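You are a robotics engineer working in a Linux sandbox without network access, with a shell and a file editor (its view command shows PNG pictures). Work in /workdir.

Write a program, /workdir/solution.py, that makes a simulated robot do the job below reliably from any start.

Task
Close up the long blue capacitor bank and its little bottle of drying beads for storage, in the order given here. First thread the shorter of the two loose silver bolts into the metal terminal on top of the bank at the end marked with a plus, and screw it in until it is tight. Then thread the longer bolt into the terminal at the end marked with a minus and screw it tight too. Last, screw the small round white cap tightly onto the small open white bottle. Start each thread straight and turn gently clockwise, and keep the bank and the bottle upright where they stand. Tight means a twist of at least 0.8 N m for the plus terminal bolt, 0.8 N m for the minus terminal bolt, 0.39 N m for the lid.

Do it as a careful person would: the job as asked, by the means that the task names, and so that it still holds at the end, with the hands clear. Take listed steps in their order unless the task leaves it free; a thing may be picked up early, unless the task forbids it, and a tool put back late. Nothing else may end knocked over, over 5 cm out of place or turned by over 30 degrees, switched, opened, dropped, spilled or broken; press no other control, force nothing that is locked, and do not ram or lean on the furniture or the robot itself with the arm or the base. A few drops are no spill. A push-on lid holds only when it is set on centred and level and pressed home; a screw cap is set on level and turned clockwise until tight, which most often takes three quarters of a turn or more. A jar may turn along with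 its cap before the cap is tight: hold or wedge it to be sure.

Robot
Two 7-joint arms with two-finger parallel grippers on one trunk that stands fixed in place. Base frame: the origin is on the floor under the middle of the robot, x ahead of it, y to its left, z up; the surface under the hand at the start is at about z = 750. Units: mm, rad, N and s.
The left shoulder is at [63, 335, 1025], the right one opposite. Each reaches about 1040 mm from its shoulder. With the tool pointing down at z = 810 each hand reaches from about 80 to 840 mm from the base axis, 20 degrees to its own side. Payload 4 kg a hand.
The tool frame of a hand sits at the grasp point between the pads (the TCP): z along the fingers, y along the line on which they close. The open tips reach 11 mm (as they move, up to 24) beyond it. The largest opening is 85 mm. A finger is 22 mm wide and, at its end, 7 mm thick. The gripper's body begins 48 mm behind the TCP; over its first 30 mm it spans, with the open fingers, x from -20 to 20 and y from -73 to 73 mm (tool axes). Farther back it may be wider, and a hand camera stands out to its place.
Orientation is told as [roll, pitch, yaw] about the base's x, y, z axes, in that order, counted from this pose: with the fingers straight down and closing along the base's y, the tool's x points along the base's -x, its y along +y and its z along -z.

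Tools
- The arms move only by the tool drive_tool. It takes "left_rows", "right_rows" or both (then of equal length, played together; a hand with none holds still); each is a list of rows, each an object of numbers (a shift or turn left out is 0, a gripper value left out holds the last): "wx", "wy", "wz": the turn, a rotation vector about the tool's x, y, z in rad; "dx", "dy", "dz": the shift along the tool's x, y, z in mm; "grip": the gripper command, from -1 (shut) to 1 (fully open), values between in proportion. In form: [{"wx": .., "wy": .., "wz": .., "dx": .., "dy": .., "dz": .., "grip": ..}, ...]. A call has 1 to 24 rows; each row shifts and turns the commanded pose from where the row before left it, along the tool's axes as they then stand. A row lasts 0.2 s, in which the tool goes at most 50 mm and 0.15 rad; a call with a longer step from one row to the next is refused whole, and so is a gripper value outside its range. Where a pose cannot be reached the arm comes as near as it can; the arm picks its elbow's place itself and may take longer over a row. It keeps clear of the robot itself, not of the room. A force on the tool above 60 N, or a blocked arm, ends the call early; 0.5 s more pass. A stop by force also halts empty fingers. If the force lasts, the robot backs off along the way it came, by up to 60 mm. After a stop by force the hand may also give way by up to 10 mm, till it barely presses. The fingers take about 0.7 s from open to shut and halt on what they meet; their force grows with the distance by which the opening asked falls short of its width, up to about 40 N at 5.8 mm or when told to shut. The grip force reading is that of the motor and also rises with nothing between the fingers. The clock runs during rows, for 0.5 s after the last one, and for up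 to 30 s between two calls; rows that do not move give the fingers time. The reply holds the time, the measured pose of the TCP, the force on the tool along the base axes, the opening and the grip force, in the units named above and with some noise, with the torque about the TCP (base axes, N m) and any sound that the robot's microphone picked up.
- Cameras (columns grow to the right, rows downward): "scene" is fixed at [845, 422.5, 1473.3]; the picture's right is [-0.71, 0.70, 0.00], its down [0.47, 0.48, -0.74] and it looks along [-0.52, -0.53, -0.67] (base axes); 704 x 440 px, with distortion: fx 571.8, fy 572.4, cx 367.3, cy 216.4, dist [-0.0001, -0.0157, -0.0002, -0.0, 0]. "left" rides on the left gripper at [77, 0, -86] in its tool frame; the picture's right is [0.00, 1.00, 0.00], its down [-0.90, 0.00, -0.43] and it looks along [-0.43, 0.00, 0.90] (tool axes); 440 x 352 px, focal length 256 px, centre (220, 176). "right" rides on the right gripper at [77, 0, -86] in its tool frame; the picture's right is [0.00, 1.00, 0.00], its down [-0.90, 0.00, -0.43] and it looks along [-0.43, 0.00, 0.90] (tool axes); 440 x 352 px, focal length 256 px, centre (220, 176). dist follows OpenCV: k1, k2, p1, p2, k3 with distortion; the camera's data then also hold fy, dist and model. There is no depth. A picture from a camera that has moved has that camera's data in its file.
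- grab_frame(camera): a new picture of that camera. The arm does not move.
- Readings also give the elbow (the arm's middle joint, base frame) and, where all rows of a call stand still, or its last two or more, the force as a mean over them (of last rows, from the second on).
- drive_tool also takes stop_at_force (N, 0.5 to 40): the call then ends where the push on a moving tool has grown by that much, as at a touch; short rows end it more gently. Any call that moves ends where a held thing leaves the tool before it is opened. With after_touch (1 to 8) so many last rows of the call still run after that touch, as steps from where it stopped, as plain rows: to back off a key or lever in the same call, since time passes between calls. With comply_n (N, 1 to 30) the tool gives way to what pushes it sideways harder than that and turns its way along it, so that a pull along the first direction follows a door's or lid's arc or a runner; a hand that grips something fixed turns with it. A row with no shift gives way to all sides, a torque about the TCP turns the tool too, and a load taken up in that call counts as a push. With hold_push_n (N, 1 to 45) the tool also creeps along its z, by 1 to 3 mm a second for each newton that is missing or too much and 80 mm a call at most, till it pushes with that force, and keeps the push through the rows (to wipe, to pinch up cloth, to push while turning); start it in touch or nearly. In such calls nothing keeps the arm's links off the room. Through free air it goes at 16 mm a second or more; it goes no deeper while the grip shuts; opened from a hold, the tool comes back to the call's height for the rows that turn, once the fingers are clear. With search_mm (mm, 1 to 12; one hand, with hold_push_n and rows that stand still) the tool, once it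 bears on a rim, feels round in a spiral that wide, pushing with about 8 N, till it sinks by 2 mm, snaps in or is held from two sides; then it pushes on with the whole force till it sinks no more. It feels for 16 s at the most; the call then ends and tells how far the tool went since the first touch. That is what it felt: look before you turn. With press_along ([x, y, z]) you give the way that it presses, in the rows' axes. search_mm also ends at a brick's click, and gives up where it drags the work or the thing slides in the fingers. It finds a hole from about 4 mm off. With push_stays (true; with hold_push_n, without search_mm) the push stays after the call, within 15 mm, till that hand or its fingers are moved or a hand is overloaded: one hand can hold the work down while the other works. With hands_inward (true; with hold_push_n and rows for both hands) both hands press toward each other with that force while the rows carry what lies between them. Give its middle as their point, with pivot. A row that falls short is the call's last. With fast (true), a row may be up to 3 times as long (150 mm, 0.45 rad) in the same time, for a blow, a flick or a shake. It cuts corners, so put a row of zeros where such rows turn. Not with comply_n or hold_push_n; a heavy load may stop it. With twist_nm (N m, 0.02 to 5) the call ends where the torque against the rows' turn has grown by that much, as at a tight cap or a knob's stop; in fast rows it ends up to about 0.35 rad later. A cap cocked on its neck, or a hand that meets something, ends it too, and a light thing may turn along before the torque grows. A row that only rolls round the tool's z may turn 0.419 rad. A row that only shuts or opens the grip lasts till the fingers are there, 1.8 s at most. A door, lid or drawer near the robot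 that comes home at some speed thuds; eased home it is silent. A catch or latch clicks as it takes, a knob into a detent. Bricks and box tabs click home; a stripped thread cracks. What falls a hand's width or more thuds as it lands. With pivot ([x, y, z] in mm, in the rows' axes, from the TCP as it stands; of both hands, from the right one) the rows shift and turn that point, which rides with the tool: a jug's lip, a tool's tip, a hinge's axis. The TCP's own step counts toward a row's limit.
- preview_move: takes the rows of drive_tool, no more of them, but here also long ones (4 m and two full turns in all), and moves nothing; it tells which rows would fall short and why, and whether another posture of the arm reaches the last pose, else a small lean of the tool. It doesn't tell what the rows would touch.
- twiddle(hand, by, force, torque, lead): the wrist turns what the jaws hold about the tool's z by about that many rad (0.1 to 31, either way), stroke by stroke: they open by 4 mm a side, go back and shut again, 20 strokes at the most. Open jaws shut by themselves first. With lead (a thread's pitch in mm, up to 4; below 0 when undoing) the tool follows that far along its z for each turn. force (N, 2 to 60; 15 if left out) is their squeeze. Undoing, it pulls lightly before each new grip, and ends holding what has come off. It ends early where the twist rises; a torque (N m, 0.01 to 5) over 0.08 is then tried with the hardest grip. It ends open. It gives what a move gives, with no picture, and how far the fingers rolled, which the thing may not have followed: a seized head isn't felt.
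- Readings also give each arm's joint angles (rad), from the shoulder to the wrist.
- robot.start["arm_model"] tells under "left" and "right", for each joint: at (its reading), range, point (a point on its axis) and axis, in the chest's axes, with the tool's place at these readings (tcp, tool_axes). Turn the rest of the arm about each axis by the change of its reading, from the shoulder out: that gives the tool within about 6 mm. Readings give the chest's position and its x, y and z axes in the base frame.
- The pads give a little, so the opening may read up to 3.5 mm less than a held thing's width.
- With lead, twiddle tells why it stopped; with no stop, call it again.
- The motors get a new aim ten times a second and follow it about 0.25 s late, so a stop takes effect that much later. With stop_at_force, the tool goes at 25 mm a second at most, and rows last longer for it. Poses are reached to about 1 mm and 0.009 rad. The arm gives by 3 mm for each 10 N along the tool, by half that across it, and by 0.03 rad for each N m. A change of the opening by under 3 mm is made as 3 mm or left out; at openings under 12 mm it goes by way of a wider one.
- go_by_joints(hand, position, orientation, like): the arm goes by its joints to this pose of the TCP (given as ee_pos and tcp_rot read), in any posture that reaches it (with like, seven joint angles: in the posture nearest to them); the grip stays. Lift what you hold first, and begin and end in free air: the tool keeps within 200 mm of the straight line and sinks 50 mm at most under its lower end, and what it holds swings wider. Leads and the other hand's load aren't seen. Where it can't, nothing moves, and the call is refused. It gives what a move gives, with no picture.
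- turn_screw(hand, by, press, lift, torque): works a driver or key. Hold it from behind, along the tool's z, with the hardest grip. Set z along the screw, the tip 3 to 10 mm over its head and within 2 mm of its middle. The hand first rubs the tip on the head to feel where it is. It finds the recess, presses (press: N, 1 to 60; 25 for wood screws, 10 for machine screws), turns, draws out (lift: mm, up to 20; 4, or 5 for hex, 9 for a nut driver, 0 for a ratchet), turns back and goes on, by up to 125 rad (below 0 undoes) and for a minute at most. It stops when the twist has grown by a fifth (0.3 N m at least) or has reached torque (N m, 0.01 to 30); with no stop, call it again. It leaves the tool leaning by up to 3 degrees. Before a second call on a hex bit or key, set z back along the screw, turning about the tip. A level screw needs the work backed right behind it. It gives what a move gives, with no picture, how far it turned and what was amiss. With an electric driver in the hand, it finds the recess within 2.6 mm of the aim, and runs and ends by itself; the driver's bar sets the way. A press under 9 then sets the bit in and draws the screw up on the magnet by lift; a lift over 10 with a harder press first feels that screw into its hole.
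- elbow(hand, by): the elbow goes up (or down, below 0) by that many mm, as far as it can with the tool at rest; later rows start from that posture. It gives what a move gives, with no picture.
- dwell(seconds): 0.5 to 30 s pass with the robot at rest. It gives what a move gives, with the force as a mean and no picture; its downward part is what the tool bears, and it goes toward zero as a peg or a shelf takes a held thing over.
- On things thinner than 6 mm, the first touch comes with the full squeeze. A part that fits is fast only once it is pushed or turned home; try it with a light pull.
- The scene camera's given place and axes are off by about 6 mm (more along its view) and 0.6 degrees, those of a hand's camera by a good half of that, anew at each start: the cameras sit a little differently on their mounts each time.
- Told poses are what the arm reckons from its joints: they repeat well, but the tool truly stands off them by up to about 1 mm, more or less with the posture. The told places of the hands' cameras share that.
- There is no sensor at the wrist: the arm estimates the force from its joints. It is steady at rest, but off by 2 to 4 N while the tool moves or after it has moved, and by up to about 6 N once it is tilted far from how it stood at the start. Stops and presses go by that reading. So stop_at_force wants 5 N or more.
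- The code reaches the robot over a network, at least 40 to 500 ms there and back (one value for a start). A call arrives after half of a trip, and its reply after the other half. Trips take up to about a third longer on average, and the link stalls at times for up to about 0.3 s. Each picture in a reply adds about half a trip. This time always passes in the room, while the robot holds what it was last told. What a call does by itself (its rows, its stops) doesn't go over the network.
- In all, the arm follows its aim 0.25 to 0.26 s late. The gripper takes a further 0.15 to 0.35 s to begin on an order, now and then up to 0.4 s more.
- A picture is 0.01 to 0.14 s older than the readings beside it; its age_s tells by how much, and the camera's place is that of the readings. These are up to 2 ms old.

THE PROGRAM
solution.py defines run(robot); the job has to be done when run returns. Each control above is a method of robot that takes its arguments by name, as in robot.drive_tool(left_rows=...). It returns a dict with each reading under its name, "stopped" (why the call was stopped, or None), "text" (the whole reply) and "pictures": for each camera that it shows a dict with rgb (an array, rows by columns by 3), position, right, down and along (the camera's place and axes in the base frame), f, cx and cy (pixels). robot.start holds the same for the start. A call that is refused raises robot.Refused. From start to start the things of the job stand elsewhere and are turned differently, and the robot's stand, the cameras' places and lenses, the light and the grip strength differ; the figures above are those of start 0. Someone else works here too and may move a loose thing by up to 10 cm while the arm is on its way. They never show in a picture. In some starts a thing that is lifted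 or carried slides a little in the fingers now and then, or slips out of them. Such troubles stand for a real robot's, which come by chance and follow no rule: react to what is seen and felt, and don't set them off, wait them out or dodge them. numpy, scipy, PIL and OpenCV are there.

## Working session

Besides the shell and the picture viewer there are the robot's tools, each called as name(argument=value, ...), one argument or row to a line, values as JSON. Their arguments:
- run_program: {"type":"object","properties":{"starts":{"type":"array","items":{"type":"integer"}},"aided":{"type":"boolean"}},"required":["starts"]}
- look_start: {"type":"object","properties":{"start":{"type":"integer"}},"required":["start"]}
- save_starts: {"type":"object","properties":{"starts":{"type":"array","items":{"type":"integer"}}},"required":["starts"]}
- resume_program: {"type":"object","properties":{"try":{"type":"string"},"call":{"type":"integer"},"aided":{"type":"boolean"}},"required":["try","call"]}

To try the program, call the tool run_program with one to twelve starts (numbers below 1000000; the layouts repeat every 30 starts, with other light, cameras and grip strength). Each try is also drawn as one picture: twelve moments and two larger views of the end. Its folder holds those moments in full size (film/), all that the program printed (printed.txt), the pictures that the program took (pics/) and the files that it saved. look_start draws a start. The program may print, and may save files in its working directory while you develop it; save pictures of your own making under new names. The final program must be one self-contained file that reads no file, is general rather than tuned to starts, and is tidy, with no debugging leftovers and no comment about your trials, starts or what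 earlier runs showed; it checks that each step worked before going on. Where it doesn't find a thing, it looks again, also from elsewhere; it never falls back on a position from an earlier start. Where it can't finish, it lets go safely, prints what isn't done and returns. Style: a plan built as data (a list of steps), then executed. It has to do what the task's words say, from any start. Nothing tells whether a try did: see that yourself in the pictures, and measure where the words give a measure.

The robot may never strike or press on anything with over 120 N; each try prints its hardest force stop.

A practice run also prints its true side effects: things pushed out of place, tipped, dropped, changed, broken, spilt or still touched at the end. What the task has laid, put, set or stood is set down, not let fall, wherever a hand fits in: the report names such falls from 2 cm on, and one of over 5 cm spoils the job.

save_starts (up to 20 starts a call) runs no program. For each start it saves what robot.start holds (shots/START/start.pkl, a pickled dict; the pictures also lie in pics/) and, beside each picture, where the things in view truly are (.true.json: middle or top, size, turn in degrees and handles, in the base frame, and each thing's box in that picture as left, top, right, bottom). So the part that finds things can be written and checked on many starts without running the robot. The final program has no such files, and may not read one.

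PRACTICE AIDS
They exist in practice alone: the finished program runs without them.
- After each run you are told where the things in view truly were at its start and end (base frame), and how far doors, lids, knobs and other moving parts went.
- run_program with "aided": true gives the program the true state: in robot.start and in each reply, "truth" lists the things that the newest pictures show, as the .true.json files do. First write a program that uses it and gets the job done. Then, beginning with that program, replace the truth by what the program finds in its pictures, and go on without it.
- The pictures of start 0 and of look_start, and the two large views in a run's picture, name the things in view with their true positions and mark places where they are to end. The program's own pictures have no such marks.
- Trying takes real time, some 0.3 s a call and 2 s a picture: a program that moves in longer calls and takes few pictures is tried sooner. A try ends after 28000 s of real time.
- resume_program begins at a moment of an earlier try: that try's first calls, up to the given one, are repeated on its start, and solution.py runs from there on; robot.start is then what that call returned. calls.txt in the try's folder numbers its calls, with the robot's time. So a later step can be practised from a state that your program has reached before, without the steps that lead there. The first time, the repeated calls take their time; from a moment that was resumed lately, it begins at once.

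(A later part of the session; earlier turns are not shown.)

run_program(
  starts=[342,343,344,345,346,347,348,349,350,351,352,353],
)

```text
start 342: the program ran to its end; ended at 1564 s after 656 calls; force stops 0; side effects: none; picture: runs/076_start342/film.png
truly, at the start (base frame, mm): supercapacitor bank middle [528.0, -23.0, 821.0], turned 122.0 degrees; silica gel bottle middle [464.0, 424.0, 782.0], turned 163.0 degrees; black box lid middle [576.0, -534.0, 813.0], turned 105.0 degrees; black storage box middle [576.0, -534.0, 789.0], turned 105.0 degrees; disc case lid middle [578.0, -540.0, 760.0], turned to -0.0 degrees (shut 0.0, open 175.0); clear disc case middle [578.0, -540.0, 754.0], turned 105.0 degrees; blank disc middle [664.0, -670.0, 811.0], turned -150.0 degrees; blank disc middle [664.0, -670.0, 809.0], turned 170.0 degrees; blank disc middle [664.0, -670.0, 807.0], turned 90.0 degrees; shrink-wrapped pack of blank discs middle [664.0, -670.0, 782.0], turned 90.0 degrees; offcut of white wire middle [644.0, -718.0, 778.0]; disc spindle middle [664.0, -670.0, 804.0], turned 90.0 degrees; red test probe middle [723.0, -402.0, 758.0], turned 89.0 degrees; black test probe middle [678.0, -343.0, 756.0], turned 57.0 degrees; power strip switch middle [773.0, -578.0, 767.0], turned to -11.0 degrees (shut -11.0, open 11.0); black probe lead middle [722.0, -393.0, 754.0]
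truly, at the end (base frame, mm): supercapacitor bank middle [524.0, -24.0, 821.0], turned 122.0 degrees; silica gel bottle middle [464.0, 423.0, 782.0], turned 159.0 degrees; black box lid middle [576.0, -534.0, 813.0], turned 105.0 degrees; pen pot middle [545.0, 620.0, 799.0], turned 90.0 degrees; lid middle [464.0, 423.0, 812.0], turned -94.0 degrees; disc case lid middle [578.0, -540.0, 760.0], turned to -0.0 degrees (shut 0.0, open 175.0); clear disc case middle [578.0, -540.0, 754.0], turned 105.0 degrees; offcut of white wire middle [644.0, -718.0, 778.0]; disc spindle middle [664.0, -670.0, 804.0], turned 90.0 degrees; steel parts dish middle [600.0, 395.0, 771.0], turned 90.0 degrees; yellow duster middle [702.0, 587.0, 751.0], its own corners [[805.0, 487.0, 751.0], [804.0, 684.0, 751.0], [605.0, 684.0, 751.0], [607.0, 487.0, 752.0]], 100% lying open; red test probe middle [723.0, -402.0, 758.0], turned 89.0 degrees; black test probe middle [678.0, -343.0, 756.0], turned 57.0 degrees; black probe lead middle [722.0, -393.0, 754.0]
truly, parts that move: disc case lid turns from 0 (shut) to 175 (open) degrees: -0 at the start, -0 to -0 on the way, -0 at the end; power strip switch turns from -11 (shut) to 11 (open) degrees: -11 at the start, -11 to -11 on the way, -11 at the end; minus terminal nut turns from 0 (shut) to 12470 (open) degrees: 90 at the start, 90 to 90 on the way, 90 at the end; minus terminal washer slides from 0 (shut) to 43 (open) mm: -0.2 at the start, -0.2 to 0 on the way, -0.1 at the end; plus terminal nut turns from 0 (shut) to 7862 (open) degrees: 90 at the start, 90 to 90 on the way, 90 at the end; plus terminal washer slides from 0 (shut) to 27 (open) mm: -0.2 at the start, -0.2 to -0 on the way, -0.1 at the end; black probe-end clip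 lever turns from 0 (shut) to 38 (open) degrees: 3.1 at the start, 3.1 to 3.1 on the way, 3.1 at the end; multimeter range dial turns from 0 (shut) to 180 (open) degrees: 54 at the start, 54 to 54 on the way, 54 at the end
Could not screw the long bolt in: the left hand cannot reach [438. 118. 996.].
Both bolts and the cap are screwed on.

start 343: the program ran to its end; ended at 1491 s after 668 calls; force stops 0; side effects: none; picture: runs/076_start343/film.png
truly, at the start (base frame, mm): supercapacitor bank middle [501.0, -180.0, 821.0], turned -1.0 degrees; silica gel bottle middle [306.0, 13.0, 782.0], turned -57.0 degrees; lid middle [370.0, 20.0, 756.0], turned 90.0 degrees; insulating tape middle [620.0, 50.0, 759.0], turned 90.0 degrees; minus terminal bolt middle [380.0, -120.0, 784.0], turned 90.0 degrees; plus terminal bolt middle [380.0, -280.0, 776.0], turned 90.0 degrees; minus terminal nut middle [380.0, -120.0, 765.0], turned to 90.0 degrees (shut 0.0, open 12470.0); minus terminal washer middle [380.0, -120.0, 758.0], slid to -0.2 (shut 0.0, open 43.0); steel parts dish middle [650.0, 245.0, 771.0], turned 90.0 degrees; plus terminal nut middle [380.0, -280.0, 765.0], turned to 90.0 degrees (shut 0.0, open 7862.0); plus terminal washer middle [380.0, -280.0, 758.0], slid to -0.2 (shut 0.0, open 27.0); nine-volt battery middle [718.0, 65.0, 774.0], turned 75.0 degrees; round battery middle [715.0, 140.0, 757.0], turned 78.0 degrees; nine-volt battery middle [730.0, 15.0, 774.0], turned 100.0 degrees; round battery middle [750.0, 140.0, 757.0], turned 98.0 degrees
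truly, at the end (base frame, mm): supercapacitor bank middle [501.0, -181.0, 821.0], turned -2.0 degrees; silica gel bottle middle [306.0, 16.0, 782.0], turned -48.0 degrees; black box lid middle [626.0, -684.0, 813.0], turned 105.0 degrees; black storage box middle [626.0, -684.0, 789.0], turned 105.0 degrees; disc case lid middle [628.0, -690.0, 760.0], turned to -0.0 degrees (shut 0.0, open 175.0); clear disc case middle [628.0, -690.0, 754.0], turned 105.0 degrees; plus terminal bolt middle [342.0, -175.0, 911.0], turned -89.0 degrees
truly, parts that move: minus terminal nut turns from 0 (shut) to 12470 (open) degrees: 90 at the start, 90 to 90 on the way, 90 at the end; minus terminal washer slides from 0 (shut) to 43 (open) mm: -0.2 at the start, -0.2 to -0 on the way, -0.1 at the end; plus terminal nut turns from 0 (shut) to 7862 (open) degrees: 90 at the start, 90 to 90 on the way, 90 at the end; plus terminal washer slides from 0 (shut) to 27 (open) mm: -0.2 at the start, -0.2 to 0 on the way, -0.1 at the end; disc case lid turns from 0 (shut) to 175 (open) degrees: -0 at the start, -0 to -0 on the way, -0 at the end; red probe-end clip lever turns from 0 (shut) to 38 (open) degrees: 3.4 at the start, 3.4 to 3.4 on the way, 3.4 at the end; black probe-end clip lever turns from 0 (shut) to 38 (open) degrees: 3.1 at the start, 3.1 to 3.1 on the way, 3.1 at the end; multimeter range dial turns from 0 (shut) to 180 (open) degrees: 54 at the start, 54 to 54 on the way, 54 at the end
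Both bolts and the cap are screwed on.

start 344: the program ran to its end; ended at 1465 s after 526 calls; force stops 0; side effects: none; picture: runs/076_start344/film.png
truly, at the start (base frame, mm): supercapacitor bank middle [452.0, -165.0, 821.0], turned -110.0 degrees; silica gel bottle middle [396.0, 302.0, 782.0], turned 104.0 degrees; lid middle [320.0, 70.0, 756.0], turned 90.0 degrees; minus terminal bolt middle [330.0, -70.0, 784.0], turned 90.0 degrees; insulating tape middle [570.0, 100.0, 759.0], turned 90.0 degrees; plus terminal bolt middle [330.0, -230.0, 776.0], turned 90.0 degrees; minus terminal nut middle [330.0, -70.0, 765.0], turned to 90.0 degrees (shut 0.0, open 12470.0); plus terminal washer middle [330.0, -230.0, 758.0], slid to -0.2 (shut 0.0, open 27.0); minus terminal washer middle [330.0, -70.0, 758.0], slid to -0.2 (shut 0.0, open 43.0); steel parts dish middle [600.0, 295.0, 771.0], turned 90.0 degrees; nine-volt battery middle [668.0, 115.0, 774.0], turned 75.0 degrees; round battery middle [665.0, 190.0, 757.0], turned 78.0 degrees; nine-volt battery middle [680.0, 65.0, 774.0], turned 100.0 degrees; round battery middle [700.0, 190.0, 757.0], turned 98.0 degrees
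truly, at the end (base frame, mm): supercapacitor bank middle [452.0, -165.0, 821.0], turned -110.0 degrees; silica gel bottle middle [396.0, 300.0, 782.0], turned 113.0 degrees; black box lid middle [576.0, -634.0, 813.0], turned 105.0 degrees; pen pot middle [545.0, 520.0, 799.0], turned 90.0 degrees; minus terminal bolt middle [395.0, -323.0, 919.0], turned 147.0 degrees; minus terminal nut middle [395.0, -323.0, 900.0], turned to 90.0 degrees (shut 0.0, open 12470.0); minus terminal washer middle [395.0, -323.0, 894.0], slid to -0.0 (shut 0.0, open 43.0); lid middle [396.0, 300.0, 812.0], turned -124.0 degrees; black test probe middle [678.0, -443.0, 756.0], turned 57.0 degrees; yellow duster middle [702.0, 487.0, 751.0], its own corners [[805.0, 387.0, 751.0], [804.0, 584.0, 751.0], [606.0, 584.0, 751.0], [607.0, 387.0, 752.0]], 100% lying open; black probe lead middle [722.0, -493.0, 754.0]; red probe-end clip lever middle [724.0, -433.0, 764.0], turned to 3.4 degrees (shut 0.0, open 38.0); red probe-end clip middle [727.0, -430.0, 758.0], turned -95.0 degrees; black probe-end clip lever middle [708.0, -381.0, 761.0], turned to 3.1 degrees (shut 0.0, open 38.0); steel parts dish middle [600.0, 295.0, 771.0], turned 90.0 degrees; tied coil of test leads middle [756.0, -463.0, 755.0], turned 90.0 degrees
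truly, parts that move: minus terminal nut turns from 0 (shut) to 12470 (open) degrees: 90 at the start, 90 to 90 on the way, 90 at the end; plus terminal washer slides from 0 (shut) to 27 (open) mm: -0.2 at the start, -0.2 to -0 on the way, -0.1 at the end; minus terminal washer slides from 0 (shut) to 43 (open) mm: -0.2 at the start, -0.2 to -0 on the way, -0 at the end; red probe-end clip lever turns from 0 (shut) to 38 (open) degrees: 3.4 at the start, 3.4 to 3.4 on the way, 3.4 at the end; plus terminal nut turns from 0 (shut) to 7862 (open) degrees: 90 at the start, 90 to 90 on the way, 90 at the end; multimeter range dial turns from 0 (shut) to 180 (open) degrees: 54 at the start, 54 to 54 on the way, 54 at the end; disc case lid turns from 0 (shut) to 175 (open) degrees: -0 at the start, -0 to -0 on the way, -0 at the end; black probe-end clip lever turns from 0 (shut) to 38 (open) degrees: 3.1 at the start, 3.1 to 3.1 on the way, 3.1 at the end
Both bolts and the cap are screwed on.

start 345: the program ran to its end; ended at 1161 s after 487 calls; force stops 0; side effects: none; picture: runs/076_start345/film.png
truly, at the start (base frame, mm): supercapacitor bank middle [558.0, -123.0, 821.0], turned -72.0 degrees; silica gel bottle middle [338.0, 441.0, 782.0], turned -24.0 degrees; minus terminal bolt middle [330.0, -20.0, 784.0], turned 90.0 degrees; steel parts dish middle [600.0, 345.0, 771.0], turned 90.0 degrees; plus terminal bolt middle [330.0, -180.0, 776.0], turned 90.0 degrees; minus terminal nut middle [330.0, -20.0, 765.0], turned to 90.0 degrees (shut 0.0, open 12470.0); minus terminal washer middle [330.0, -20.0, 758.0], slid to -0.2 (shut 0.0, open 43.0); insulating tape middle [570.0, 150.0, 759.0], turned 90.0 degrees; plus terminal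 nut middle [330.0, -180.0, 765.0], turned to 90.0 degrees (shut 0.0, open 7862.0); plus terminal washer middle [330.0, -180.0, 758.0], slid to -0.2 (shut 0.0, open 27.0); round battery middle [665.0, 240.0, 757.0], turned 78.0 degrees; lid middle [320.0, 120.0, 756.0], turned 90.0 degrees; nine-volt battery middle [668.0, 165.0, 774.0], turned 75.0 degrees; round battery middle [700.0, 240.0, 757.0], turned 98.0 degrees; pen pot middle [545.0, 570.0, 799.0], turned 90.0 degrees; nine-volt battery middle [680.0, 115.0, 774.0], turned 100.0 degrees
truly, at the end (base frame, mm): supercapacitor bank middle [558.0, -122.0, 821.0], turned -73.0 degrees; silica gel bottle middle [339.0, 442.0, 782.0], turned -27.0 degrees; black box lid middle [576.0, -584.0, 813.0], turned 105.0 degrees; pen pot middle [545.0, 570.0, 799.0], turned 90.0 degrees; black storage box middle [576.0, -584.0, 789.0], turned 105.0 degrees; disc case lid middle [578.0, -590.0, 760.0], turned to -0.0 degrees (shut 0.0, open 175.0); lid middle [339.0, 442.0, 812.0], turned -112.0 degrees; clear disc case middle [578.0, -590.0, 754.0], turned 105.0 degrees; blank disc middle [663.0, -721.0, 811.0], turned -150.0 degrees; blank disc middle [663.0, -720.0, 809.0], turned 170.0 degrees; blank disc middle [663.0, -720.0, 807.0], turned 90.0 degrees; minus terminal bolt middle [608.0, -282.0, 919.0], turned 141.0 degrees; shrink-wrapped pack of blank discs middle [664.0, -721.0, 782.0], turned 90.0 degrees; minus terminal nut middle [608.0, -282.0, 900.0], turned to 90.0 degrees (shut 0.0, open 12470.0); minus terminal washer middle [608.0, -282.0, 894.0], slid to -0.0 (shut 0.0, open 43.0); disc spindle middle [664.0, -721.0, 804.0], turned 90.0 degrees
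truly, parts that move: minus terminal nut turns from 0 (shut) to 12470 (open) degrees: 90 at the start, 90 to 90 on the way, 90 at the end; minus terminal washer slides from 0 (shut) to 43 (open) mm: -0.2 at the start, -0.2 to -0 on the way, -0 at the end; plus terminal nut turns from 0 (shut) to 7862 (open) degrees: 90 at the start, 90 to 90 on the way, 90 at the end; plus terminal washer slides from 0 (shut) to 27 (open) mm: -0.2 at the start, -0.2 to -0 on the way, -0 at the end; disc case lid turns from 0 (shut) to 175 (open) degrees: -0 at the start, -0 to -0 on the way, -0 at the end; black probe-end clip lever turns from 0 (shut) to 38 (open) degrees: 3.1 at the start, 3.1 to 3.1 on the way, 3.1 at the end; red probe-end clip lever turns from 0 (shut) to 38 (open) degrees: 3.4 at the start, 3.4 to 3.4 on the way, 3.4 at the end; multimeter range dial turns from 0 (shut) to 180 (open) degrees: 54 at the start, 54 to 54 on the way, 54 at the end
Both bolts and the cap are screwed on.

start 346: the program ran to its end; ended at 1338 s after 606 calls; force stops 0; side effects: none; picture: runs/076_start346/film.png
truly, at the start (base frame, mm): supercapacitor bank middle [589.0, -72.0, 821.0], turned -87.0 degrees; silica gel bottle middle [461.0, 497.0, 782.0], turned -72.0 degrees; minus terminal bolt middle [380.0, 30.0, 784.0], turned 90.0 degrees; plus terminal bolt middle [380.0, -130.0, 776.0], turned 90.0 degrees; minus terminal nut middle [380.0, 30.0, 765.0], turned to 90.0 degrees (shut 0.0, open 12470.0); minus terminal washer middle [380.0, 30.0, 758.0], slid to -0.2 (shut 0.0, open 43.0); plus terminal nut middle [380.0, -130.0, 765.0], turned to 90.0 degrees (shut 0.0, open 7862.0); plus terminal washer middle [380.0, -130.0, 758.0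], slid to -0.2 (shut 0.0, open 27.0); lid middle [370.0, 170.0, 756.0], turned 90.0 degrees
truly, at the end (base frame, mm): supercapacitor bank middle [591.0, -73.0, 821.0], turned -88.0 degrees; silica gel bottle middle [460.0, 498.0, 782.0], turned -84.0 degrees; lid middle [460.0, 498.0, 812.0], turned -133.0 degrees; black box lid middle [626.0, -534.0, 813.0], turned 105.0 degrees; pen pot middle [595.0, 620.0, 799.0], turned 90.0 degrees; black storage box middle [626.0, -534.0, 789.0], turned 105.0 degrees; disc case lid middle [628.0, -540.0, 760.0], turned to -0.0 degrees (shut 0.0, open 175.0); clear disc case middle [628.0, -540.0, 754.0], turned 105.0 degrees; minus terminal bolt middle [596.0, -240.0, 919.0], turned 148.0 degrees; steel parts dish middle [650.0, 395.0, 771.0], turned 90.0 degrees; minus terminal nut middle [596.0, -240.0, 900.0], turned to 90.0 degrees (shut 0.0, open 12470.0); minus terminal washer middle [596.0, -240.0, 894.0], slid to -0.1 (shut 0.0, open 43.0); yellow duster middle [752.0, 587.0, 751.0], its own corners [[855.0, 487.0, 751.0], [854.0, 684.0, 751.0], [656.0, 684.0, 751.0], [657.0, 487.0, 752.0]], 100% lying open
truly, parts that move: minus terminal nut turns from 0 (shut) to 12470 (open) degrees: 90 at the start, 90 to 90 on the way, 90 at the end; minus terminal washer slides from 0 (shut) to 43 (open) mm: -0.2 at the start, -0.2 to -0 on the way, -0.1 at the end; plus terminal nut turns from 0 (shut) to 7862 (open) degrees: 90 at the start, 90 to 90 on the way, 90 at the end; plus terminal washer slides from 0 (shut) to 27 (open) mm: -0.2 at the start, -0.2 to 0 on the way, -0.1 at the end; multimeter range dial turns from 0 (shut) to 180 (open) degrees: 54 at the start, 54 to 54 on the way, 54 at the end; disc case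 lid turns from 0 (shut) to 175 (open) degrees: -0 at the start, -0 to -0 on the way, -0 at the end; minus spring washer slides from 0 (shut) to 44 (open) mm: 0.3 at the start, 0.3 to 0.3 on the way, 0.3 at the end; black probe-end clip lever turns from 0 (shut) to 38 (open) degrees: 3.1 at the start, 3.1 to 3.1 on the way, 3.1 at the end
Both bolts and the cap are screwed on.

start 347: the program ran to its end; ended at 1253 s after 533 calls; force stops 0; side effects: none; picture: runs/076_start347/film.png
truly, at the start (base frame, mm): supercapacitor bank middle [613.0, -190.0, 821.0], turned -75.0 degrees; silica gel bottle middle [381.0, 154.0, 782.0], turned 47.0 degrees; plus terminal bolt middle [430.0, -230.0, 776.0], turned 90.0 degrees; plus terminal nut middle [430.0, -230.0, 765.0], turned to 90.0 degrees (shut 0.0, open 7862.0); plus terminal washer middle [430.0, -230.0, 758.0], slid to -0.2 (shut 0.0, open 27.0); minus terminal bolt middle [430.0, -70.0, 784.0], turned 90.0 degrees; lid middle [420.0, 70.0, 756.0], turned 90.0 degrees; minus terminal nut middle [430.0, -70.0, 765.0], turned to 90.0 degrees (shut 0.0, open 12470.0); minus terminal washer middle [430.0, -70.0, 758.0], slid to -0.2 (shut 0.0, open 43.0)
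truly, at the end (base frame, mm): supercapacitor bank middle [613.0, -190.0, 821.0], turned -76.0 degrees; silica gel bottle middle [381.0, 154.0, 782.0], turned 45.0 degrees; black box lid middle [676.0, -634.0, 813.0], turned 105.0 degrees; minus terminal bolt middle [653.0, -352.0, 919.0], turned 130.0 degrees; pen pot middle [645.0, 520.0, 799.0], turned 90.0 degrees; minus terminal nut middle [653.0, -352.0, 900.0], turned to 90.0 degrees (shut 0.0, open 12470.0); minus spring washer middle [653.0, -352.0, 896.0], slid to 0.3 (shut 0.0, open 44.0); minus terminal washer middle [653.0, -352.0, 894.0], slid to -0.0 (shut 0.0, open 43.0); black storage box middle [676.0, -634.0, 789.0], turned 105.0 degrees; disc case lid middle [678.0, -640.0, 760.0], turned to -0.0 degrees (shut 0.0, open 175.0); clear disc case middle [678.0, -640.0, 754.0], turned 105.0 degrees
truly, parts that move: plus terminal nut turns from 0 (shut) to 7862 (open) degrees: 90 at the start, 90 to 90 on the way, 90 at the end; plus terminal washer slides from 0 (shut) to 27 (open) mm: -0.2 at the start, -0.2 to -0 on the way, -0 at the end; minus terminal nut turns from 0 (shut) to 12470 (open) degrees: 90 at the start, 90 to 90 on the way, 90 at the end; minus terminal washer slides from 0 (shut) to 43 (open) mm: -0.2 at the start, -0.2 to -0 on the way, -0 at the end; disc case lid turns from 0 (shut) to 175 (open) degrees: -0 at the start, -0 to -0 on the way, -0 at the end; minus spring washer slides from 0 (shut) to 44 (open) mm: 0.3 at the start, 0.3 to 0.3 on the way, 0.3 at the end; multimeter range dial turns from 0 (shut) to 180 (open) degrees: 54 at the start, 54 to 54 on the way, 54 at the end; multimeter hold button slides from 0 (shut) to 2 (open) mm: -0 at the start, -0 to -0 on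 the way, -0 at the end
Both bolts and the cap are screwed on.

start 348: the program ran to its end; ended at 1432 s after 650 calls; force stops 0; side effects: none; picture: runs/076_start348/film.png
truly, at the start (base frame, mm): supercapacitor bank middle [614.0, -49.0, 821.0], turned -106.0 degrees; silica gel bottle middle [371.0, 342.0, 782.0], turned -150.0 degrees; plus terminal bolt middle [380.0, -130.0, 776.0], turned 90.0 degrees; minus terminal bolt middle [380.0, 30.0, 784.0], turned 90.0 degrees; plus terminal nut middle [380.0, -130.0, 765.0], turned to 90.0 degrees (shut 0.0, open 7862.0); plus terminal washer middle [380.0, -130.0, 758.0], slid to -0.2 (shut 0.0, open 27.0); minus terminal nut middle [380.0, 30.0, 765.0], turned to 90.0 degrees (shut 0.0, open 12470.0); lid middle [370.0, 170.0, 756.0], turned 90.0 degrees; minus terminal washer middle [380.0, 30.0, 758.0], slid to -0.2 (shut 0.0, open 43.0); insulating tape middle [620.0, 200.0, 759.0], turned 90.0 degrees
truly, at the end (base frame, mm): supercapacitor bank middle [613.0, -51.0, 821.0], turned -107.0 degrees; silica gel bottle middle [370.0, 343.0, 782.0], turned -150.0 degrees; black box lid middle [626.0, -534.0, 813.0], turned 105.0 degrees; black storage box middle [626.0, -534.0, 789.0], turned 105.0 degrees; disc case lid middle [628.0, -540.0, 760.0], turned to -0.0 degrees (shut 0.0, open 175.0); clear disc case middle [628.0, -540.0, 754.0], turned 105.0 degrees; lid middle [370.0, 343.0, 812.0], turned -151.0 degrees; steel parts dish middle [650.0, 395.0, 771.0], turned 90.0 degrees; minus terminal bolt middle [565.0, -211.0, 919.0], turned 155.0 degrees; minus terminal nut middle [565.0, -211.0, 900.0], turned to 90.0 degrees (shut 0.0, open 12470.0); minus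 terminal washer middle [565.0, -211.0, 894.0], slid to -0.1 (shut 0.0, open 43.0)
truly, parts that move: plus terminal nut turns from 0 (shut) to 7862 (open) degrees: 90 at the start, 90 to 90 on the way, 90 at the end; plus terminal washer slides from 0 (shut) to 27 (open) mm: -0.2 at the start, -0.2 to 0 on the way, -0.1 at the end; minus terminal nut turns from 0 (shut) to 12470 (open) degrees: 90 at the start, 90 to 90 on the way, 90 at the end; minus terminal washer slides from 0 (shut) to 43 (open) mm: -0.2 at the start, -0.2 to -0 on the way, -0.1 at the end; disc case lid turns from 0 (shut) to 175 (open) degrees: -0 at the start, -0 to -0 on the way, -0 at the end; multimeter range dial turns from 0 (shut) to 180 (open) degrees: 54 at the start, 54 to 54 on the way, 54 at the end; minus spring washer slides from 0 (shut) to 44 (open) mm: 0.3 at the start, 0.3 to 0.3 on the way, 0.3 at the end; multimeter hold button slides from 0 (shut) to 2 (open) mm: -0 at the start, -0 to -0 on the way, -0 at the end
Both bolts and the cap are screwed on.

start 349: the program ran to its end; ended at 1644 s after 750 calls; force stops 0; side effects: none; picture: runs/076_start349/film.png
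truly, at the start (base frame, mm): supercapacitor bank middle [638.0, -70.0, 821.0], turned -94.0 degrees; silica gel bottle middle [502.0, 380.0, 782.0], turned -71.0 degrees; plus terminal bolt middle [430.0, -130.0, 776.0], turned 90.0 degrees; minus terminal bolt middle [430.0, 30.0, 784.0], turned 90.0 degrees; plus terminal nut middle [430.0, -130.0, 765.0], turned to 90.0 degrees (shut 0.0, open 7862.0); plus terminal washer middle [430.0, -130.0, 758.0], slid to -0.2 (shut 0.0, open 27.0); minus terminal nut middle [430.0, 30.0, 765.0], turned to 90.0 degrees (shut 0.0, open 12470.0); minus terminal washer middle [430.0, 30.0, 758.0], slid to -0.2 (shut 0.0, open 43.0); lid middle [420.0, 170.0, 756.0], turned 90.0 degrees
truly, at the end (base frame, mm): supercapacitor bank middle [637.0, -71.0, 821.0], turned -94.0 degrees; silica gel bottle middle [502.0, 378.0, 782.0], turned -86.0 degrees; black box lid middle [676.0, -534.0, 813.0], turned 105.0 degrees; lid middle [502.0, 378.0, 812.0], turned -75.0 degrees; black storage box middle [676.0, -534.0, 789.0], turned 105.0 degrees; disc case lid middle [678.0, -540.0, 760.0], turned to -0.0 degrees (shut 0.0, open 175.0); clear disc case middle [678.0, -540.0, 754.0], turned 105.0 degrees; blank disc middle [763.0, -671.0, 811.0], turned -150.0 degrees; blank disc middle [763.0, -670.0, 809.0], turned 170.0 degrees; blank disc middle [763.0, -670.0, 807.0], turned 90.0 degrees; minus terminal bolt middle [626.0, -238.0, 919.0], turned 165.0 degrees; shrink-wrapped pack of blank discs middle [764.0, -671.0, 782.0], turned 90.0 degrees; offcut of white wire middle [744.0, -719.0, 778.0]; minus terminal nut middle [626.0, -238.0, 900.0], turned to 90.0 degrees (shut 0.0, open 12470.0); steel parts dish middle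 [700.0, 395.0, 771.0], turned 90.0 degrees; minus terminal washer middle [626.0, -238.0, 894.0], slid to -0.1 (shut 0.0, open 43.0)
truly, parts that move: plus terminal nut turns from 0 (shut) to 7862 (open) degrees: 90 at the start, 90 to 90 on the way, 90 at the end; plus terminal washer slides from 0 (shut) to 27 (open) mm: -0.2 at the start, -0.2 to 0 on the way, -0.1 at the end; minus terminal nut turns from 0 (shut) to 12470 (open) degrees: 90 at the start, 90 to 90 on the way, 90 at the end; minus terminal washer slides from 0 (shut) to 43 (open) mm: -0.2 at the start, -0.2 to -0 on the way, -0.1 at the end; disc case lid turns from 0 (shut) to 175 (open) degrees: -0 at the start, -0 to -0 on the way, -0 at the end; black probe-end clip lever turns from 0 (shut) to 38 (open) degrees: 3.1 at the start, 3.1 to 3.1 on the way, 3.1 at the end; multimeter range dial turns from 0 (shut) to 180 (open) degrees: 54 at the start, 54 to 54 on the way, 54 at the end; minus spring washer slides from 0 (shut) to 44 (open) mm: 0.3 at the start, 0.3 to 0.3 on the way, 0.3 at the end
Could not set the cap on the bottle: the left hand was stopped in row 4 (left hand): the held thing left the tool; the commanded pose is now the measured one.
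Both bolts and the cap are screwed on.

start 350: the program ran to its end; ended at 2805 s after 987 calls; force stops 0; side effects: minus bolt tipped; minus bolt is still touched; minus washer is still touched; picture: runs/076_start350/film.png
truly, at the start (base frame, mm): supercapacitor bank middle [574.0, -140.0, 821.0], turned -98.0 degrees; silica gel bottle middle [377.0, 322.0, 782.0], turned -8.0 degrees; plus terminal bolt middle [430.0, -180.0, 776.0], turned 90.0 degrees; plus terminal washer middle [430.0, -180.0, 758.0], slid to -0.2 (shut 0.0, open 27.0); minus terminal bolt middle [430.0, -20.0, 784.0], turned 90.0 degrees; minus terminal nut middle [430.0, -20.0, 765.0], turned to 90.0 degrees (shut 0.0, open 12470.0); minus terminal washer middle [430.0, -20.0, 758.0], slid to -0.2 (shut 0.0, open 43.0); lid middle [420.0, 120.0, 756.0], turned 90.0 degrees
truly, at the end (base frame, mm): supercapacitor bank middle [575.0, -139.0, 821.0], turned -99.0 degrees; silica gel bottle middle [377.0, 322.0, 782.0], turned -8.0 degrees; black box lid middle [676.0, -584.0, 813.0], turned 105.0 degrees; black storage box middle [676.0, -584.0, 789.0], turned 105.0 degrees; disc case lid middle [678.0, -590.0, 760.0], turned to -0.0 degrees (shut 0.0, open 175.0); clear disc case middle [678.0, -590.0, 754.0], turned 105.0 degrees; blank disc middle [764.0, -720.0, 811.0], turned -150.0 degrees; blank disc middle [764.0, -720.0, 807.0], turned 90.0 degrees; shrink-wrapped pack of blank discs middle [764.0, -720.0, 782.0], turned 90.0 degrees; offcut of white wire middle [745.0, -768.0, 778.0]; disc spindle middle [764.0, -720.0, 804.0], turned 90.0 degrees; steel parts dish middle [700.0, 345.0, 771.0], turned 90.0 degrees
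truly, parts that move: plus terminal washer slides from 0 (shut) to 27 (open) mm: -0.2 at the start, -0.2 to 0 on the way, -0.1 at the end; minus terminal nut turns from 0 (shut) to 12470 (open) degrees: 90 at the start, 90 to 90 on the way, 90 at the end; minus terminal washer slides from 0 (shut) to 43 (open) mm: -0.2 at the start, -0.2 to 0 on the way, 0 at the end; disc case lid turns from 0 (shut) to 175 (open) degrees: -0 at the start, -0 to -0 on the way, -0 at the end; plus terminal nut turns from 0 (shut) to 7862 (open) degrees: 90 at the start, 90 to 90 on the way, 90 at the end; black probe-end clip lever turns from 0 (shut) to 38 (open) degrees: 3.1 at the start, 3.1 to 3.1 on the way, 3.1 at the end; multimeter range dial turns from 0 (shut) to 180 (open) degrees: 54 at the start, 54 to 54 on the way, 54 at the end; minus spring washer slides from 0 (shut) to 44 (open) mm: 0.3 at the start, 0.3 to 0.3 on the way, 0.3 at the end
Could not thread the short bolt into the plus terminal: the right hand was stopped in row 3 (right hand): the force on the tool changed by as much as was asked; the commanded pose now lies on the row's line, as far along as the tool got.
Could not thread the long bolt into the minus terminal: the right hand was stopped in row 6 (right hand): the held thing left the tool; the commanded pose is now the measured one.
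Could not stand the long bolt up if it lies: the long bolt slipped from the fingers.
Could not find the long bolt: the long bolt is not to be seen.
Could not find the long bolt: the long bolt is not to be seen.
Could not find the long bolt: the long bolt is not to be seen.
Could not find the long bolt: the long bolt is not to be seen.
Could not find the long bolt: the long bolt is not to be seen.
Not done: find the long bolt; find the short bolt; note what else is on the table; stand the short bolt up if it lies; stand the long bolt up if it lies; pick up the long bolt; thread the long bolt into the minus terminal; screw the long bolt in; tighten the long bolt; pick up the cap; set the cap on the bottle; take hold of the bottle; screw the cap tight.

start 351: the program ran to its end; ended at 1885 s after 785 calls; force stops 0; side effects: none; picture: runs/076_start351/film.png
truly, at the start (base frame, mm): supercapacitor bank middle [555.0, -84.0, 821.0], turned 112.0 degrees; silica gel bottle middle [379.0, 286.0, 782.0], turned -143.0 degrees; plus terminal bolt middle [380.0, -130.0, 776.0], turned 90.0 degrees; plus terminal nut middle [380.0, -130.0, 765.0], turned to 90.0 degrees (shut 0.0, open 7862.0); lid middle [370.0, 170.0, 756.0], turned 90.0 degrees; plus terminal washer middle [380.0, -130.0, 758.0], slid to -0.2 (shut 0.0, open 27.0); minus terminal bolt middle [380.0, 30.0, 784.0], turned 90.0 degrees; minus terminal nut middle [380.0, 30.0, 765.0], turned to 90.0 degrees (shut 0.0, open 12470.0); minus terminal washer middle [380.0, 30.0, 758.0], slid to -0.2 (shut 0.0, open 43.0); insulating tape middle [620.0, 200.0, 759.0], turned 90.0 degrees
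truly, at the end (base frame, mm): supercapacitor bank middle [555.0, -84.0, 821.0], turned 111.0 degrees; silica gel bottle middle [379.0, 284.0, 782.0], turned -151.0 degrees; black box lid middle [626.0, -534.0, 813.0], turned 105.0 degrees; pen pot middle [595.0, 620.0, 799.0], turned 90.0 degrees; black storage box middle [626.0, -534.0, 789.0], turned 105.0 degrees; disc case lid middle [628.0, -540.0, 760.0], turned to -0.0 degrees (shut 0.0, open 175.0); clear disc case middle [628.0, -540.0, 754.0], turned 105.0 degrees; steel parts dish middle [650.0, 395.0, 771.0], turned 90.0 degrees; lid middle [379.0, 284.0, 812.0], turned -124.0 degrees; plus terminal bolt middle [613.0, -232.0, 911.0], turned 169.0 degrees; plus terminal nut middle [613.0, -232.0, 900.0], turned to 90.0 degrees (shut 0.0, open 7862.0); yellow duster middle [752.0, 587.0, 751.0], its own corners [[855.0, 487.0, 751.0], [854.0, 684.0, 751.0], [655.0, 684.0, 751.0], [657.0, 487.0, 752.0]], 100% lying open; plus terminal washer middle [613.0, -232.0, 894.0], slid to -0.1 (shut 0.0, open 27.0)
truly, parts that move: plus terminal nut turns from 0 (shut) to 7862 (open) degrees: 90 at the start, 90 to 90 on the way, 90 at the end; plus terminal washer slides from 0 (shut) to 27 (open) mm: -0.2 at the start, -0.2 to -0 on the way, -0.1 at the end; minus terminal nut turns from 0 (shut) to 12470 (open) degrees: 90 at the start, 90 to 90 on the way, 90 at the end; minus terminal washer slides from 0 (shut) to 43 (open) mm: -0.2 at the start, -0.2 to 0 on the way, -0.1 at the end; disc case lid turns from 0 (shut) to 175 (open) degrees: -0 at the start, -0 to -0 on the way, -0 at the end; black probe-end clip lever turns from 0 (shut) to 38 (open) degrees: 3.1 at the start, 3.1 to 3.1 on the way,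 3.1 at the end; red probe-end clip lever turns from 0 (shut) to 38 (open) degrees: 3.4 at the start, 3.4 to 3.4 on the way, 3.4 at the end; minus spring washer slides from 0 (shut) to 44 (open) mm: 0.3 at the start, 0.3 to 0.3 on the way, 0.3 at the end
Could not thread the long bolt into the minus terminal: the left hand was stopped in row 4 (left hand): the held thing left the tool; the commanded pose is now the measured one.
Both bolts and the cap are screwed on.

start 352: the program ran to its end; ended at 1667 s after 665 calls; force stops 0; side effects: none; picture: runs/076_start352/film.png
truly, at the start (base frame, mm): supercapacitor bank middle [402.0, -132.0, 821.0], turned -95.0 degrees; silica gel bottle middle [399.0, 238.0, 782.0], turned 130.0 degrees; plus terminal bolt middle [330.0, -180.0, 776.0], turned 90.0 degrees; minus terminal bolt middle [330.0, -20.0, 784.0], turned 90.0 degrees; plus terminal nut middle [330.0, -180.0, 765.0], turned to 90.0 degrees (shut 0.0, open 7862.0); plus terminal washer middle [330.0, -180.0, 758.0], slid to -0.2 (shut 0.0, open 27.0); minus terminal nut middle [330.0, -20.0, 765.0], turned to 90.0 degrees (shut 0.0, open 12470.0); minus terminal washer middle [330.0, -20.0, 758.0], slid to -0.2 (shut 0.0, open 43.0); lid middle [320.0, 120.0, 756.0], turned 90.0 degrees
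truly, at the end (base frame, mm): supercapacitor bank middle [402.0, -134.0, 821.0], turned -97.0 degrees; silica gel bottle middle [397.0, 240.0, 782.0], turned 122.0 degrees; black box lid middle [576.0, -584.0, 813.0], turned 105.0 degrees; black storage box middle [576.0, -584.0, 789.0], turned 105.0 degrees; disc case lid middle [578.0, -590.0, 760.0], turned to -0.0 degrees (shut 0.0, open 175.0); clear disc case middle [578.0, -590.0, 754.0], turned 105.0 degrees; minus terminal bolt middle [383.0, -300.0, 919.0], turned 141.0 degrees; blank disc middle [663.0, -721.0, 811.0], turned -150.0 degrees; blank disc middle [663.0, -720.0, 809.0], turned 170.0 degrees; blank disc middle [663.0, -720.0, 807.0], turned 90.0 degrees; minus terminal nut middle [383.0, -300.0, 900.0], turned to 90.0 degrees (shut 0.0, open 12470.0); minus terminal washer middle [383.0, -300.0, 894.0], slid to -0.1 (shut 0.0, open 43.0); shrink-wrapped pack of blank discs middle [664.0, -721.0, 782.0], turned 90.0 degrees; offcut of white wire middle [644.0, -769.0, 778.0]; disc spindle middle [664.0, -721.0, 804.0], turned 90.0 degrees; red test probe middle [722.0, -453.0, 758.0], turned 89.0 degrees
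truly, parts that move: plus terminal nut turns from 0 (shut) to 7862 (open) degrees: 90 at the start, 90 to 90 on the way, 90 at the end; plus terminal washer slides from 0 (shut) to 27 (open) mm: -0.2 at the start, -0.2 to -0 on the way, -0.1 at the end; minus terminal nut turns from 0 (shut) to 12470 (open) degrees: 90 at the start, 90 to 90 on the way, 90 at the end; minus terminal washer slides from 0 (shut) to 43 (open) mm: -0.2 at the start, -0.2 to 0 on the way, -0.1 at the end; disc case lid turns from 0 (shut) to 175 (open) degrees: -0 at the start, -0 to -0 on the way, -0 at the end; black probe-end clip lever turns from 0 (shut) to 38 (open) degrees: 3.1 at the start, 3.1 to 3.1 on the way, 3.1 at the end; red probe-end clip lever turns from 0 (shut) to 38 (open) degrees: 3.4 at the start, 3.4 to 3.4 on the way, 3.4 at the end; multimeter range dial turns from 0 (shut) to 180 (open) degrees: 54 at the start, 54 to 54 on the way, 54 at the end
Both bolts and the cap are screwed on.

start 353: the program ran to its end; ended at 1475 s after 610 calls; force stops 0; side effects: none; picture: runs/076_start353/film.png
truly, at the start (base frame, mm): supercapacitor bank middle [550.0, -137.0, 821.0], turned 96.0 degrees; silica gel bottle middle [400.0, 419.0, 782.0], turned -19.0 degrees; plus terminal bolt middle [380.0, -180.0, 776.0], turned 90.0 degrees; minus terminal bolt middle [380.0, -20.0, 784.0], turned 90.0 degrees; plus terminal nut middle [380.0, -180.0, 765.0], turned to 90.0 degrees (shut 0.0, open 7862.0); plus terminal washer middle [380.0, -180.0, 758.0], slid to -0.2 (shut 0.0, open 27.0); minus terminal nut middle [380.0, -20.0, 765.0], turned to 90.0 degrees (shut 0.0, open 12470.0); minus terminal washer middle [380.0, -20.0,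 758.0], slid to -0.2 (shut 0.0, open 43.0); lid middle [370.0, 120.0, 756.0], turned 90.0 degrees; steel parts dish middle [650.0, 345.0, 771.0], turned 90.0 degrees; insulating tape middle [620.0, 150.0, 759.0], turned 90.0 degrees; round battery middle [715.0, 240.0, 757.0], turned 78.0 degrees; nine-volt battery middle [718.0, 165.0, 774.0], turned 75.0 degrees; round battery middle [750.0, 240.0, 757.0], turned 98.0 degrees; pen pot middle [595.0, 570.0, 799.0], turned 90.0 degrees; nine-volt battery middle [730.0, 115.0, 774.0], turned 100.0 degrees
truly, at the end (base frame, mm): supercapacitor bank middle [550.0, -137.0, 821.0], turned 95.0 degrees; silica gel bottle middle [398.0, 418.0, 782.0], turned -13.0 degrees; black box lid middle [626.0, -584.0, 813.0], turned 105.0 degrees; lid middle [398.0, 418.0, 812.0], turned -114.0 degrees; black storage box middle [626.0, -584.0, 789.0], turned 105.0 degrees; disc case lid middle [628.0, -590.0, 760.0], turned to -0.0 degrees (shut 0.0, open 175.0); plus terminal bolt middle [562.0, -295.0, 911.0], turned 168.0 degrees; clear disc case middle [628.0, -590.0, 754.0], turned 105.0 degrees; plus terminal nut middle [562.0, -295.0, 900.0], turned to 90.0 degrees (shut 0.0, open 7862.0); plus terminal washer middle [562.0, -295.0, 894.0], slid to -0.1 (shut 0.0, open 27.0); blank disc middle [713.0, -721.0, 811.0], turned -150.0 degrees; blank disc middle [713.0, -720.0, 809.0], turned 170.0 degrees; blank disc middle [713.0, -720.0, 807.0], turned 90.0 degrees; shrink-wrapped pack of blank discs middle [714.0, -721.0, 782.0], turned 90.0 degrees; offcut of white wire middle [694.0, -769.0, 778.0]; disc spindle middle [714.0, -721.0, 804.0], turned 90.0 degrees
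truly, parts that move: plus terminal nut turns from 0 (shut) to 7862 (open) degrees: 90 at the start, 90 to 90 on the way, 90 at the end; plus terminal washer slides from 0 (shut) to 27 (open) mm: -0.2 at the start, -0.2 to -0 on the way, -0.1 at the end; minus terminal nut turns from 0 (shut) to 12470 (open) degrees: 90 at the start, 90 to 90 on the way, 90 at the end; minus terminal washer slides from 0 (shut) to 43 (open) mm: -0.2 at the start, -0.2 to -0 on the way, -0.1 at the end; disc case lid turns from 0 (shut) to 175 (open) degrees: -0 at the start, -0 to -0 on the way, -0 at the end; black probe-end clip lever turns from 0 (shut) to 38 (open) degrees: 3.1 at the start, 3.1 to 3.1 on the way, 3.1 at the end; red probe-end clip lever turns from 0 (shut) to 38 (open) degrees: 3.4 at the start, 3.4 to 3.4 on the way, 3.4 at the end; multimeter range dial turns from 0 (shut) to 180 (open) degrees: 54 at the start, 54 to 54 on the way, 54 at the end
Both bolts and the cap are screwed on.
```

View /workdir/runs/076_start350/film.png

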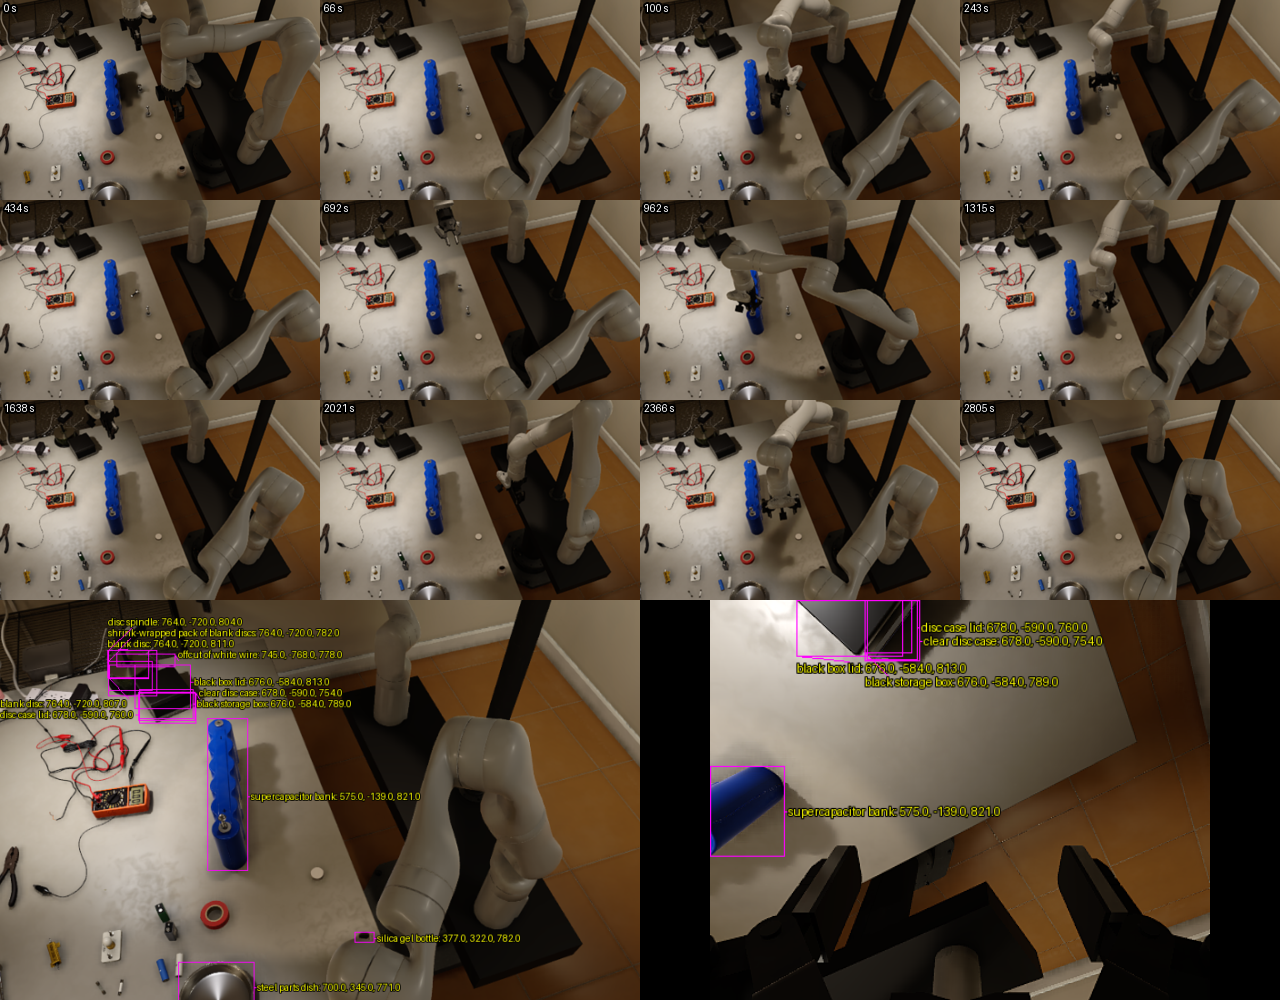

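```bash
cd /workdir; cat runs/076_start350/printed.txt | cut -c1-250; ls runs/076_start350 runs/076_start350/film; ls runs/076_start350/pics | wc -l; grep -n -i "left the tool" runs/076_start350/calls.txt | cut -c1-250; head -5 runs/076_start350/calls.txt | cut -c1-250
```

```text
Could not thread the short bolt into the plus terminal: the right hand was stopped in row 3 (right hand): the force on the tool changed by as much as was asked; the commanded pose now lies on the row's line, as far along as the tool got.
Could not thread the long bolt into the minus terminal: the right hand was stopped in row 6 (right hand): the held thing left the tool; the commanded pose is now the measured one.
Could not stand the long bolt up if it lies: the long bolt slipped from the fingers.
Could not find the long bolt: the long bolt is not to be seen.
Could not find the long bolt: the long bolt is not to be seen.
Could not find the long bolt: the long bolt is not to be seen.
Could not find the long bolt: the long bolt is not to be seen.
Could not find the long bolt: the long bolt is not to be seen.
Not done: find the long bolt; find the short bolt; note what else is on the table; stand the short bolt up if it lies; stand the long bolt up if it lies; pick up the long bolt; thread the long bolt into the minus terminal; screw the long bolt in; tig
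runs/076_start350:
calls.txt
film
film.png
pics
printed.txt
solution.py

runs/076_start350/film:
00_0s.png
01_66s.png
02_100s.png
03_243s.png
04_434s.png
05_692s.png
06_962s.png
07_1315s.png
08_1638s.png
09_2021s.png
10_2366s.png
11_2805s.png
470
1 9.0 s go_by_joints
2 17.2 s go_by_joints
3 19.3 s drive_tool
4 19.6 s grab_frame
5 23.2 s drive_tool
```

```bash
cd /workdir; awk '$2>1150 && $2<1560' runs/076_start350/calls.txt | awk '{printf "%s:%s:%s  ", $1,$2,substr($4,1,4)} END {print ""}' | cut -c1-6000; ls runs/076_start350/pics | grep png | tr '\n' ' ' | cut -c1-5000
```

```text
405:1151.1:driv  406:1152.9:driv  407:1154.8:driv  408:1156.7:driv  409:1158.6:driv  410:1160.5:driv  411:1162.4:driv  412:1164.2:driv  413:1166.0:driv  414:1167.9:driv  415:1169.9:driv  416:1172.1:driv  417:1174.5:driv  418:1176.4:driv  419:1178.3:driv  420:1180.2:driv  421:1182.0:driv  422:1183.9:driv  423:1185.7:driv  424:1187.6:driv  425:1189.4:driv  426:1191.3:driv  427:1193.1:driv  428:1195.0:driv  429:1196.9:driv  430:1199.5:driv  431:1201.8:driv  432:1203.7:driv  433:1205.6:driv  434:1207.5:driv  435:1209.4:driv  436:1211.3:driv  437:1213.1:driv  438:1215.0:driv  439:1217.0:driv  440:1218.8:driv  441:1220.7:driv  442:1222.5:driv  443:1224.4:driv  444:1226.3:driv  445:1228.1:driv  446:1230.5:driv  447:1232.5:driv  448:1234.3:driv  449:1236.3:driv  450:1238.2:driv  451:1240.0:driv  452:1241.9:driv  453:1243.7:driv  454:1245.6:driv  455:1247.4:driv  456:1249.3:driv  457:1251.1:driv  458:1253.0:driv  459:1254.9:driv  460:1256.7:driv  461:1259.2:driv  462:1260.5:driv  463:1262.4:driv  464:1266.4:driv  465:1267.6:driv  466:1269.1:driv  467:1270.5:driv  468:1272.4:driv  469:1279.3:go_b  470:1284.0:driv  471:1285.2:driv  472:1287.4:driv  473:1287.8:grab  474:1293.6:driv  475:1294.0:grab  476:1296.6:driv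  477:1301.3:driv  478:1302.5:driv  479:1302.8:grab  480:1304.3:driv  481:1304.8:grab  482:1307.7:driv  483:1309.0:driv  484:1310.2:driv  485:1311.5:driv  486:1313.6:driv  487:1315.2:driv  488:1317.2:driv  489:1319.2:driv  490:1321.0:driv  491:1322.2:driv  492:1326.1:driv  493:1327.4:driv  494:1330.2:driv  495:1332.3:driv  496:1332.7:grab  497:1336.3:driv  498:1336.7:grab  499:1340.5:driv  500:1340.8:grab  501:1343.0:driv  502:1343.4:grab  503:1347.0:driv  504:1347.4:grab  505:1352.6:driv  506:1354.0:driv  507:1356.2:driv  508:1358.6:driv  509:1359.0:grab  510:1362.6:driv  511:1363.0:grab  512:1366.7:driv  513:1367.2:grab  514:1369.4:driv  515:1369.8:grab  516:1373.5:driv  517:1373.8:grab  518:1390.5:driv  519:1391.8:driv  520:1395.4:driv  521:1395.8:grab  522:1401.7:driv  523:1402.0:grab  524:1405.7:driv  525:1407.0:driv  526:1409.9:driv  527:1410.2:grab  528:1416.0:driv  529:1416.4:grab  530:1418.8:driv  531:1419.2:grab  532:1425.0:driv  533:1425.4:grab  534:1443.5:driv  535:1445.2:driv  536:1445.6:grab  537:1447.4:driv  538:1453.1:driv  539:1454.7:driv  540:1455.2:grab  541:1475.2:driv  542:1479.1:driv  543:1480.4:driv  544:1482.0:driv  545:1487.8:go_b  546:1499.2:driv  547:1500.5:driv  548:1501.8:driv  549:1504.5:driv  550:1505.8:driv  551:1507.1:driv  552:1509.5:driv  553:1513.5:driv  554:1515.5:driv  555:1517.0:driv  556:1519.5:driv  557:1525.7:go_b  558:1529.8:driv  559:1531.2:driv  560:1531.6:grab  561:1537.5:driv  562:1537.9:grab  563:1549.5:driv  564:1553.5:driv  565:1554.8:driv  566:1557.1:driv  
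000_left.png 000_right.png 000_scene.png 006_left.png 009_left.png 011_left.png 014_left.png 016_left.png 021_right.png 024_right.png 026_right.png 029_right.png 031_right.png 037_left.png 039_left.png 041_left.png 045_left.png 047_left.png 049_left.png 056_right.png 058_right.png 060_right.png 064_right.png 066_right.png 068_right.png 071_right.png 073_right.png 078_left.png 081_left.png 085_left.png 087_left.png 094_right.png 097_right.png 1000_left.png 1002_left.png 1007_right.png 1009_right.png 1014_left.png 1016_left.png 1019_left.png 101_right.png 1021_left.png 1027_right.png 1029_right.png 1034_right.png 1038_right.png 103_right.png 1043_right.png 1045_right.png 1047_right.png 1049_right.png 106_right.png 108_right.png 112_right.png 115_right.png 122_right.png 134_left.png 137_left.png 139_left.png 141_left.png 143_left.png 149_right.png 151_right.png 153_right.png 155_right.png 157_right.png 162_left.png 164_left.png 170_right.png 174_right.png 177_right.png 180_right.png 183_right.png 187_right.png 191_right.png 193_right.png 196_right.png 201_right.png 231_right.png 236_right.png 254_right.png 266_right.png 268_right.png 270_right.png 272_right.png 277_right.png 282_right.png 288_right.png 291_right.png 370_left.png 378_left.png 523_right.png 525_right.png 529_right.png 531_right.png 547_left.png 549_left.png 551_left.png 553_left.png 555_left.png 560_right.png 562_right.png 564_right.png 566_right.png 568_right.png 573_left.png 575_left.png 579_right.png 581_right.png 583_right.png 585_right.png 588_right.png 592_right.png 613_right.png 615_right.png 637_left.png 639_left.png 641_left.png 643_left.png 645_left.png 651_right.png 653_right.png 655_right.png 657_right.png 659_right.png 664_left.png 666_left.png 671_right.png 673_right.png 678_left.png 681_left.png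 683_left.png 685_left.png 688_left.png 690_left.png 696_right.png 698_right.png 701_right.png 703_right.png 707_right.png 710_right.png 714_left.png 716_left.png 718_left.png 720_left.png 722_left.png 726_right.png 728_right.png 730_right.png 732_right.png 734_right.png 739_left.png 741_left.png 746_right.png 749_right.png 755_left.png 757_left.png 759_left.png 761_left.png 767_right.png 769_right.png 776_left.png 778_left.png 780_left.png 783_left.png 788_right.png 790_right.png 794_left.png 796_left.png 798_left.png 800_left.png 802_left.png 806_right.png 808_right.png 810_right.png 812_right.png 814_right.png 819_left.png 821_left.png 827_right.png 829_right.png 835_left.png 837_left.png 839_left.png 841_left.png 847_right.png 849_right.png 851_right.png 853_right.png 860_left.png 863_left.png 868_right.png 870_right.png 874_left.png 876_left.png 878_left.png 880_left.png 882_left.png 886_right.png 888_right.png 890_right.png 892_right.png 894_right.png 899_left.png 901_left.png 908_right.png 910_right.png 915_left.png 917_left.png 922_right.png 924_right.png 929_left.png 931_left.png 934_left.png 936_left.png 942_right.png 944_right.png 948_right.png 950_right.png 954_right.png 956_right.png 960_left.png 962_left.png 964_left.png 966_left.png 968_left.png 972_right.png 974_right.png 976_right.png 978_right.png 980_right.png 985_left.png 987_left.png 992_right.png 995_right.png 
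```

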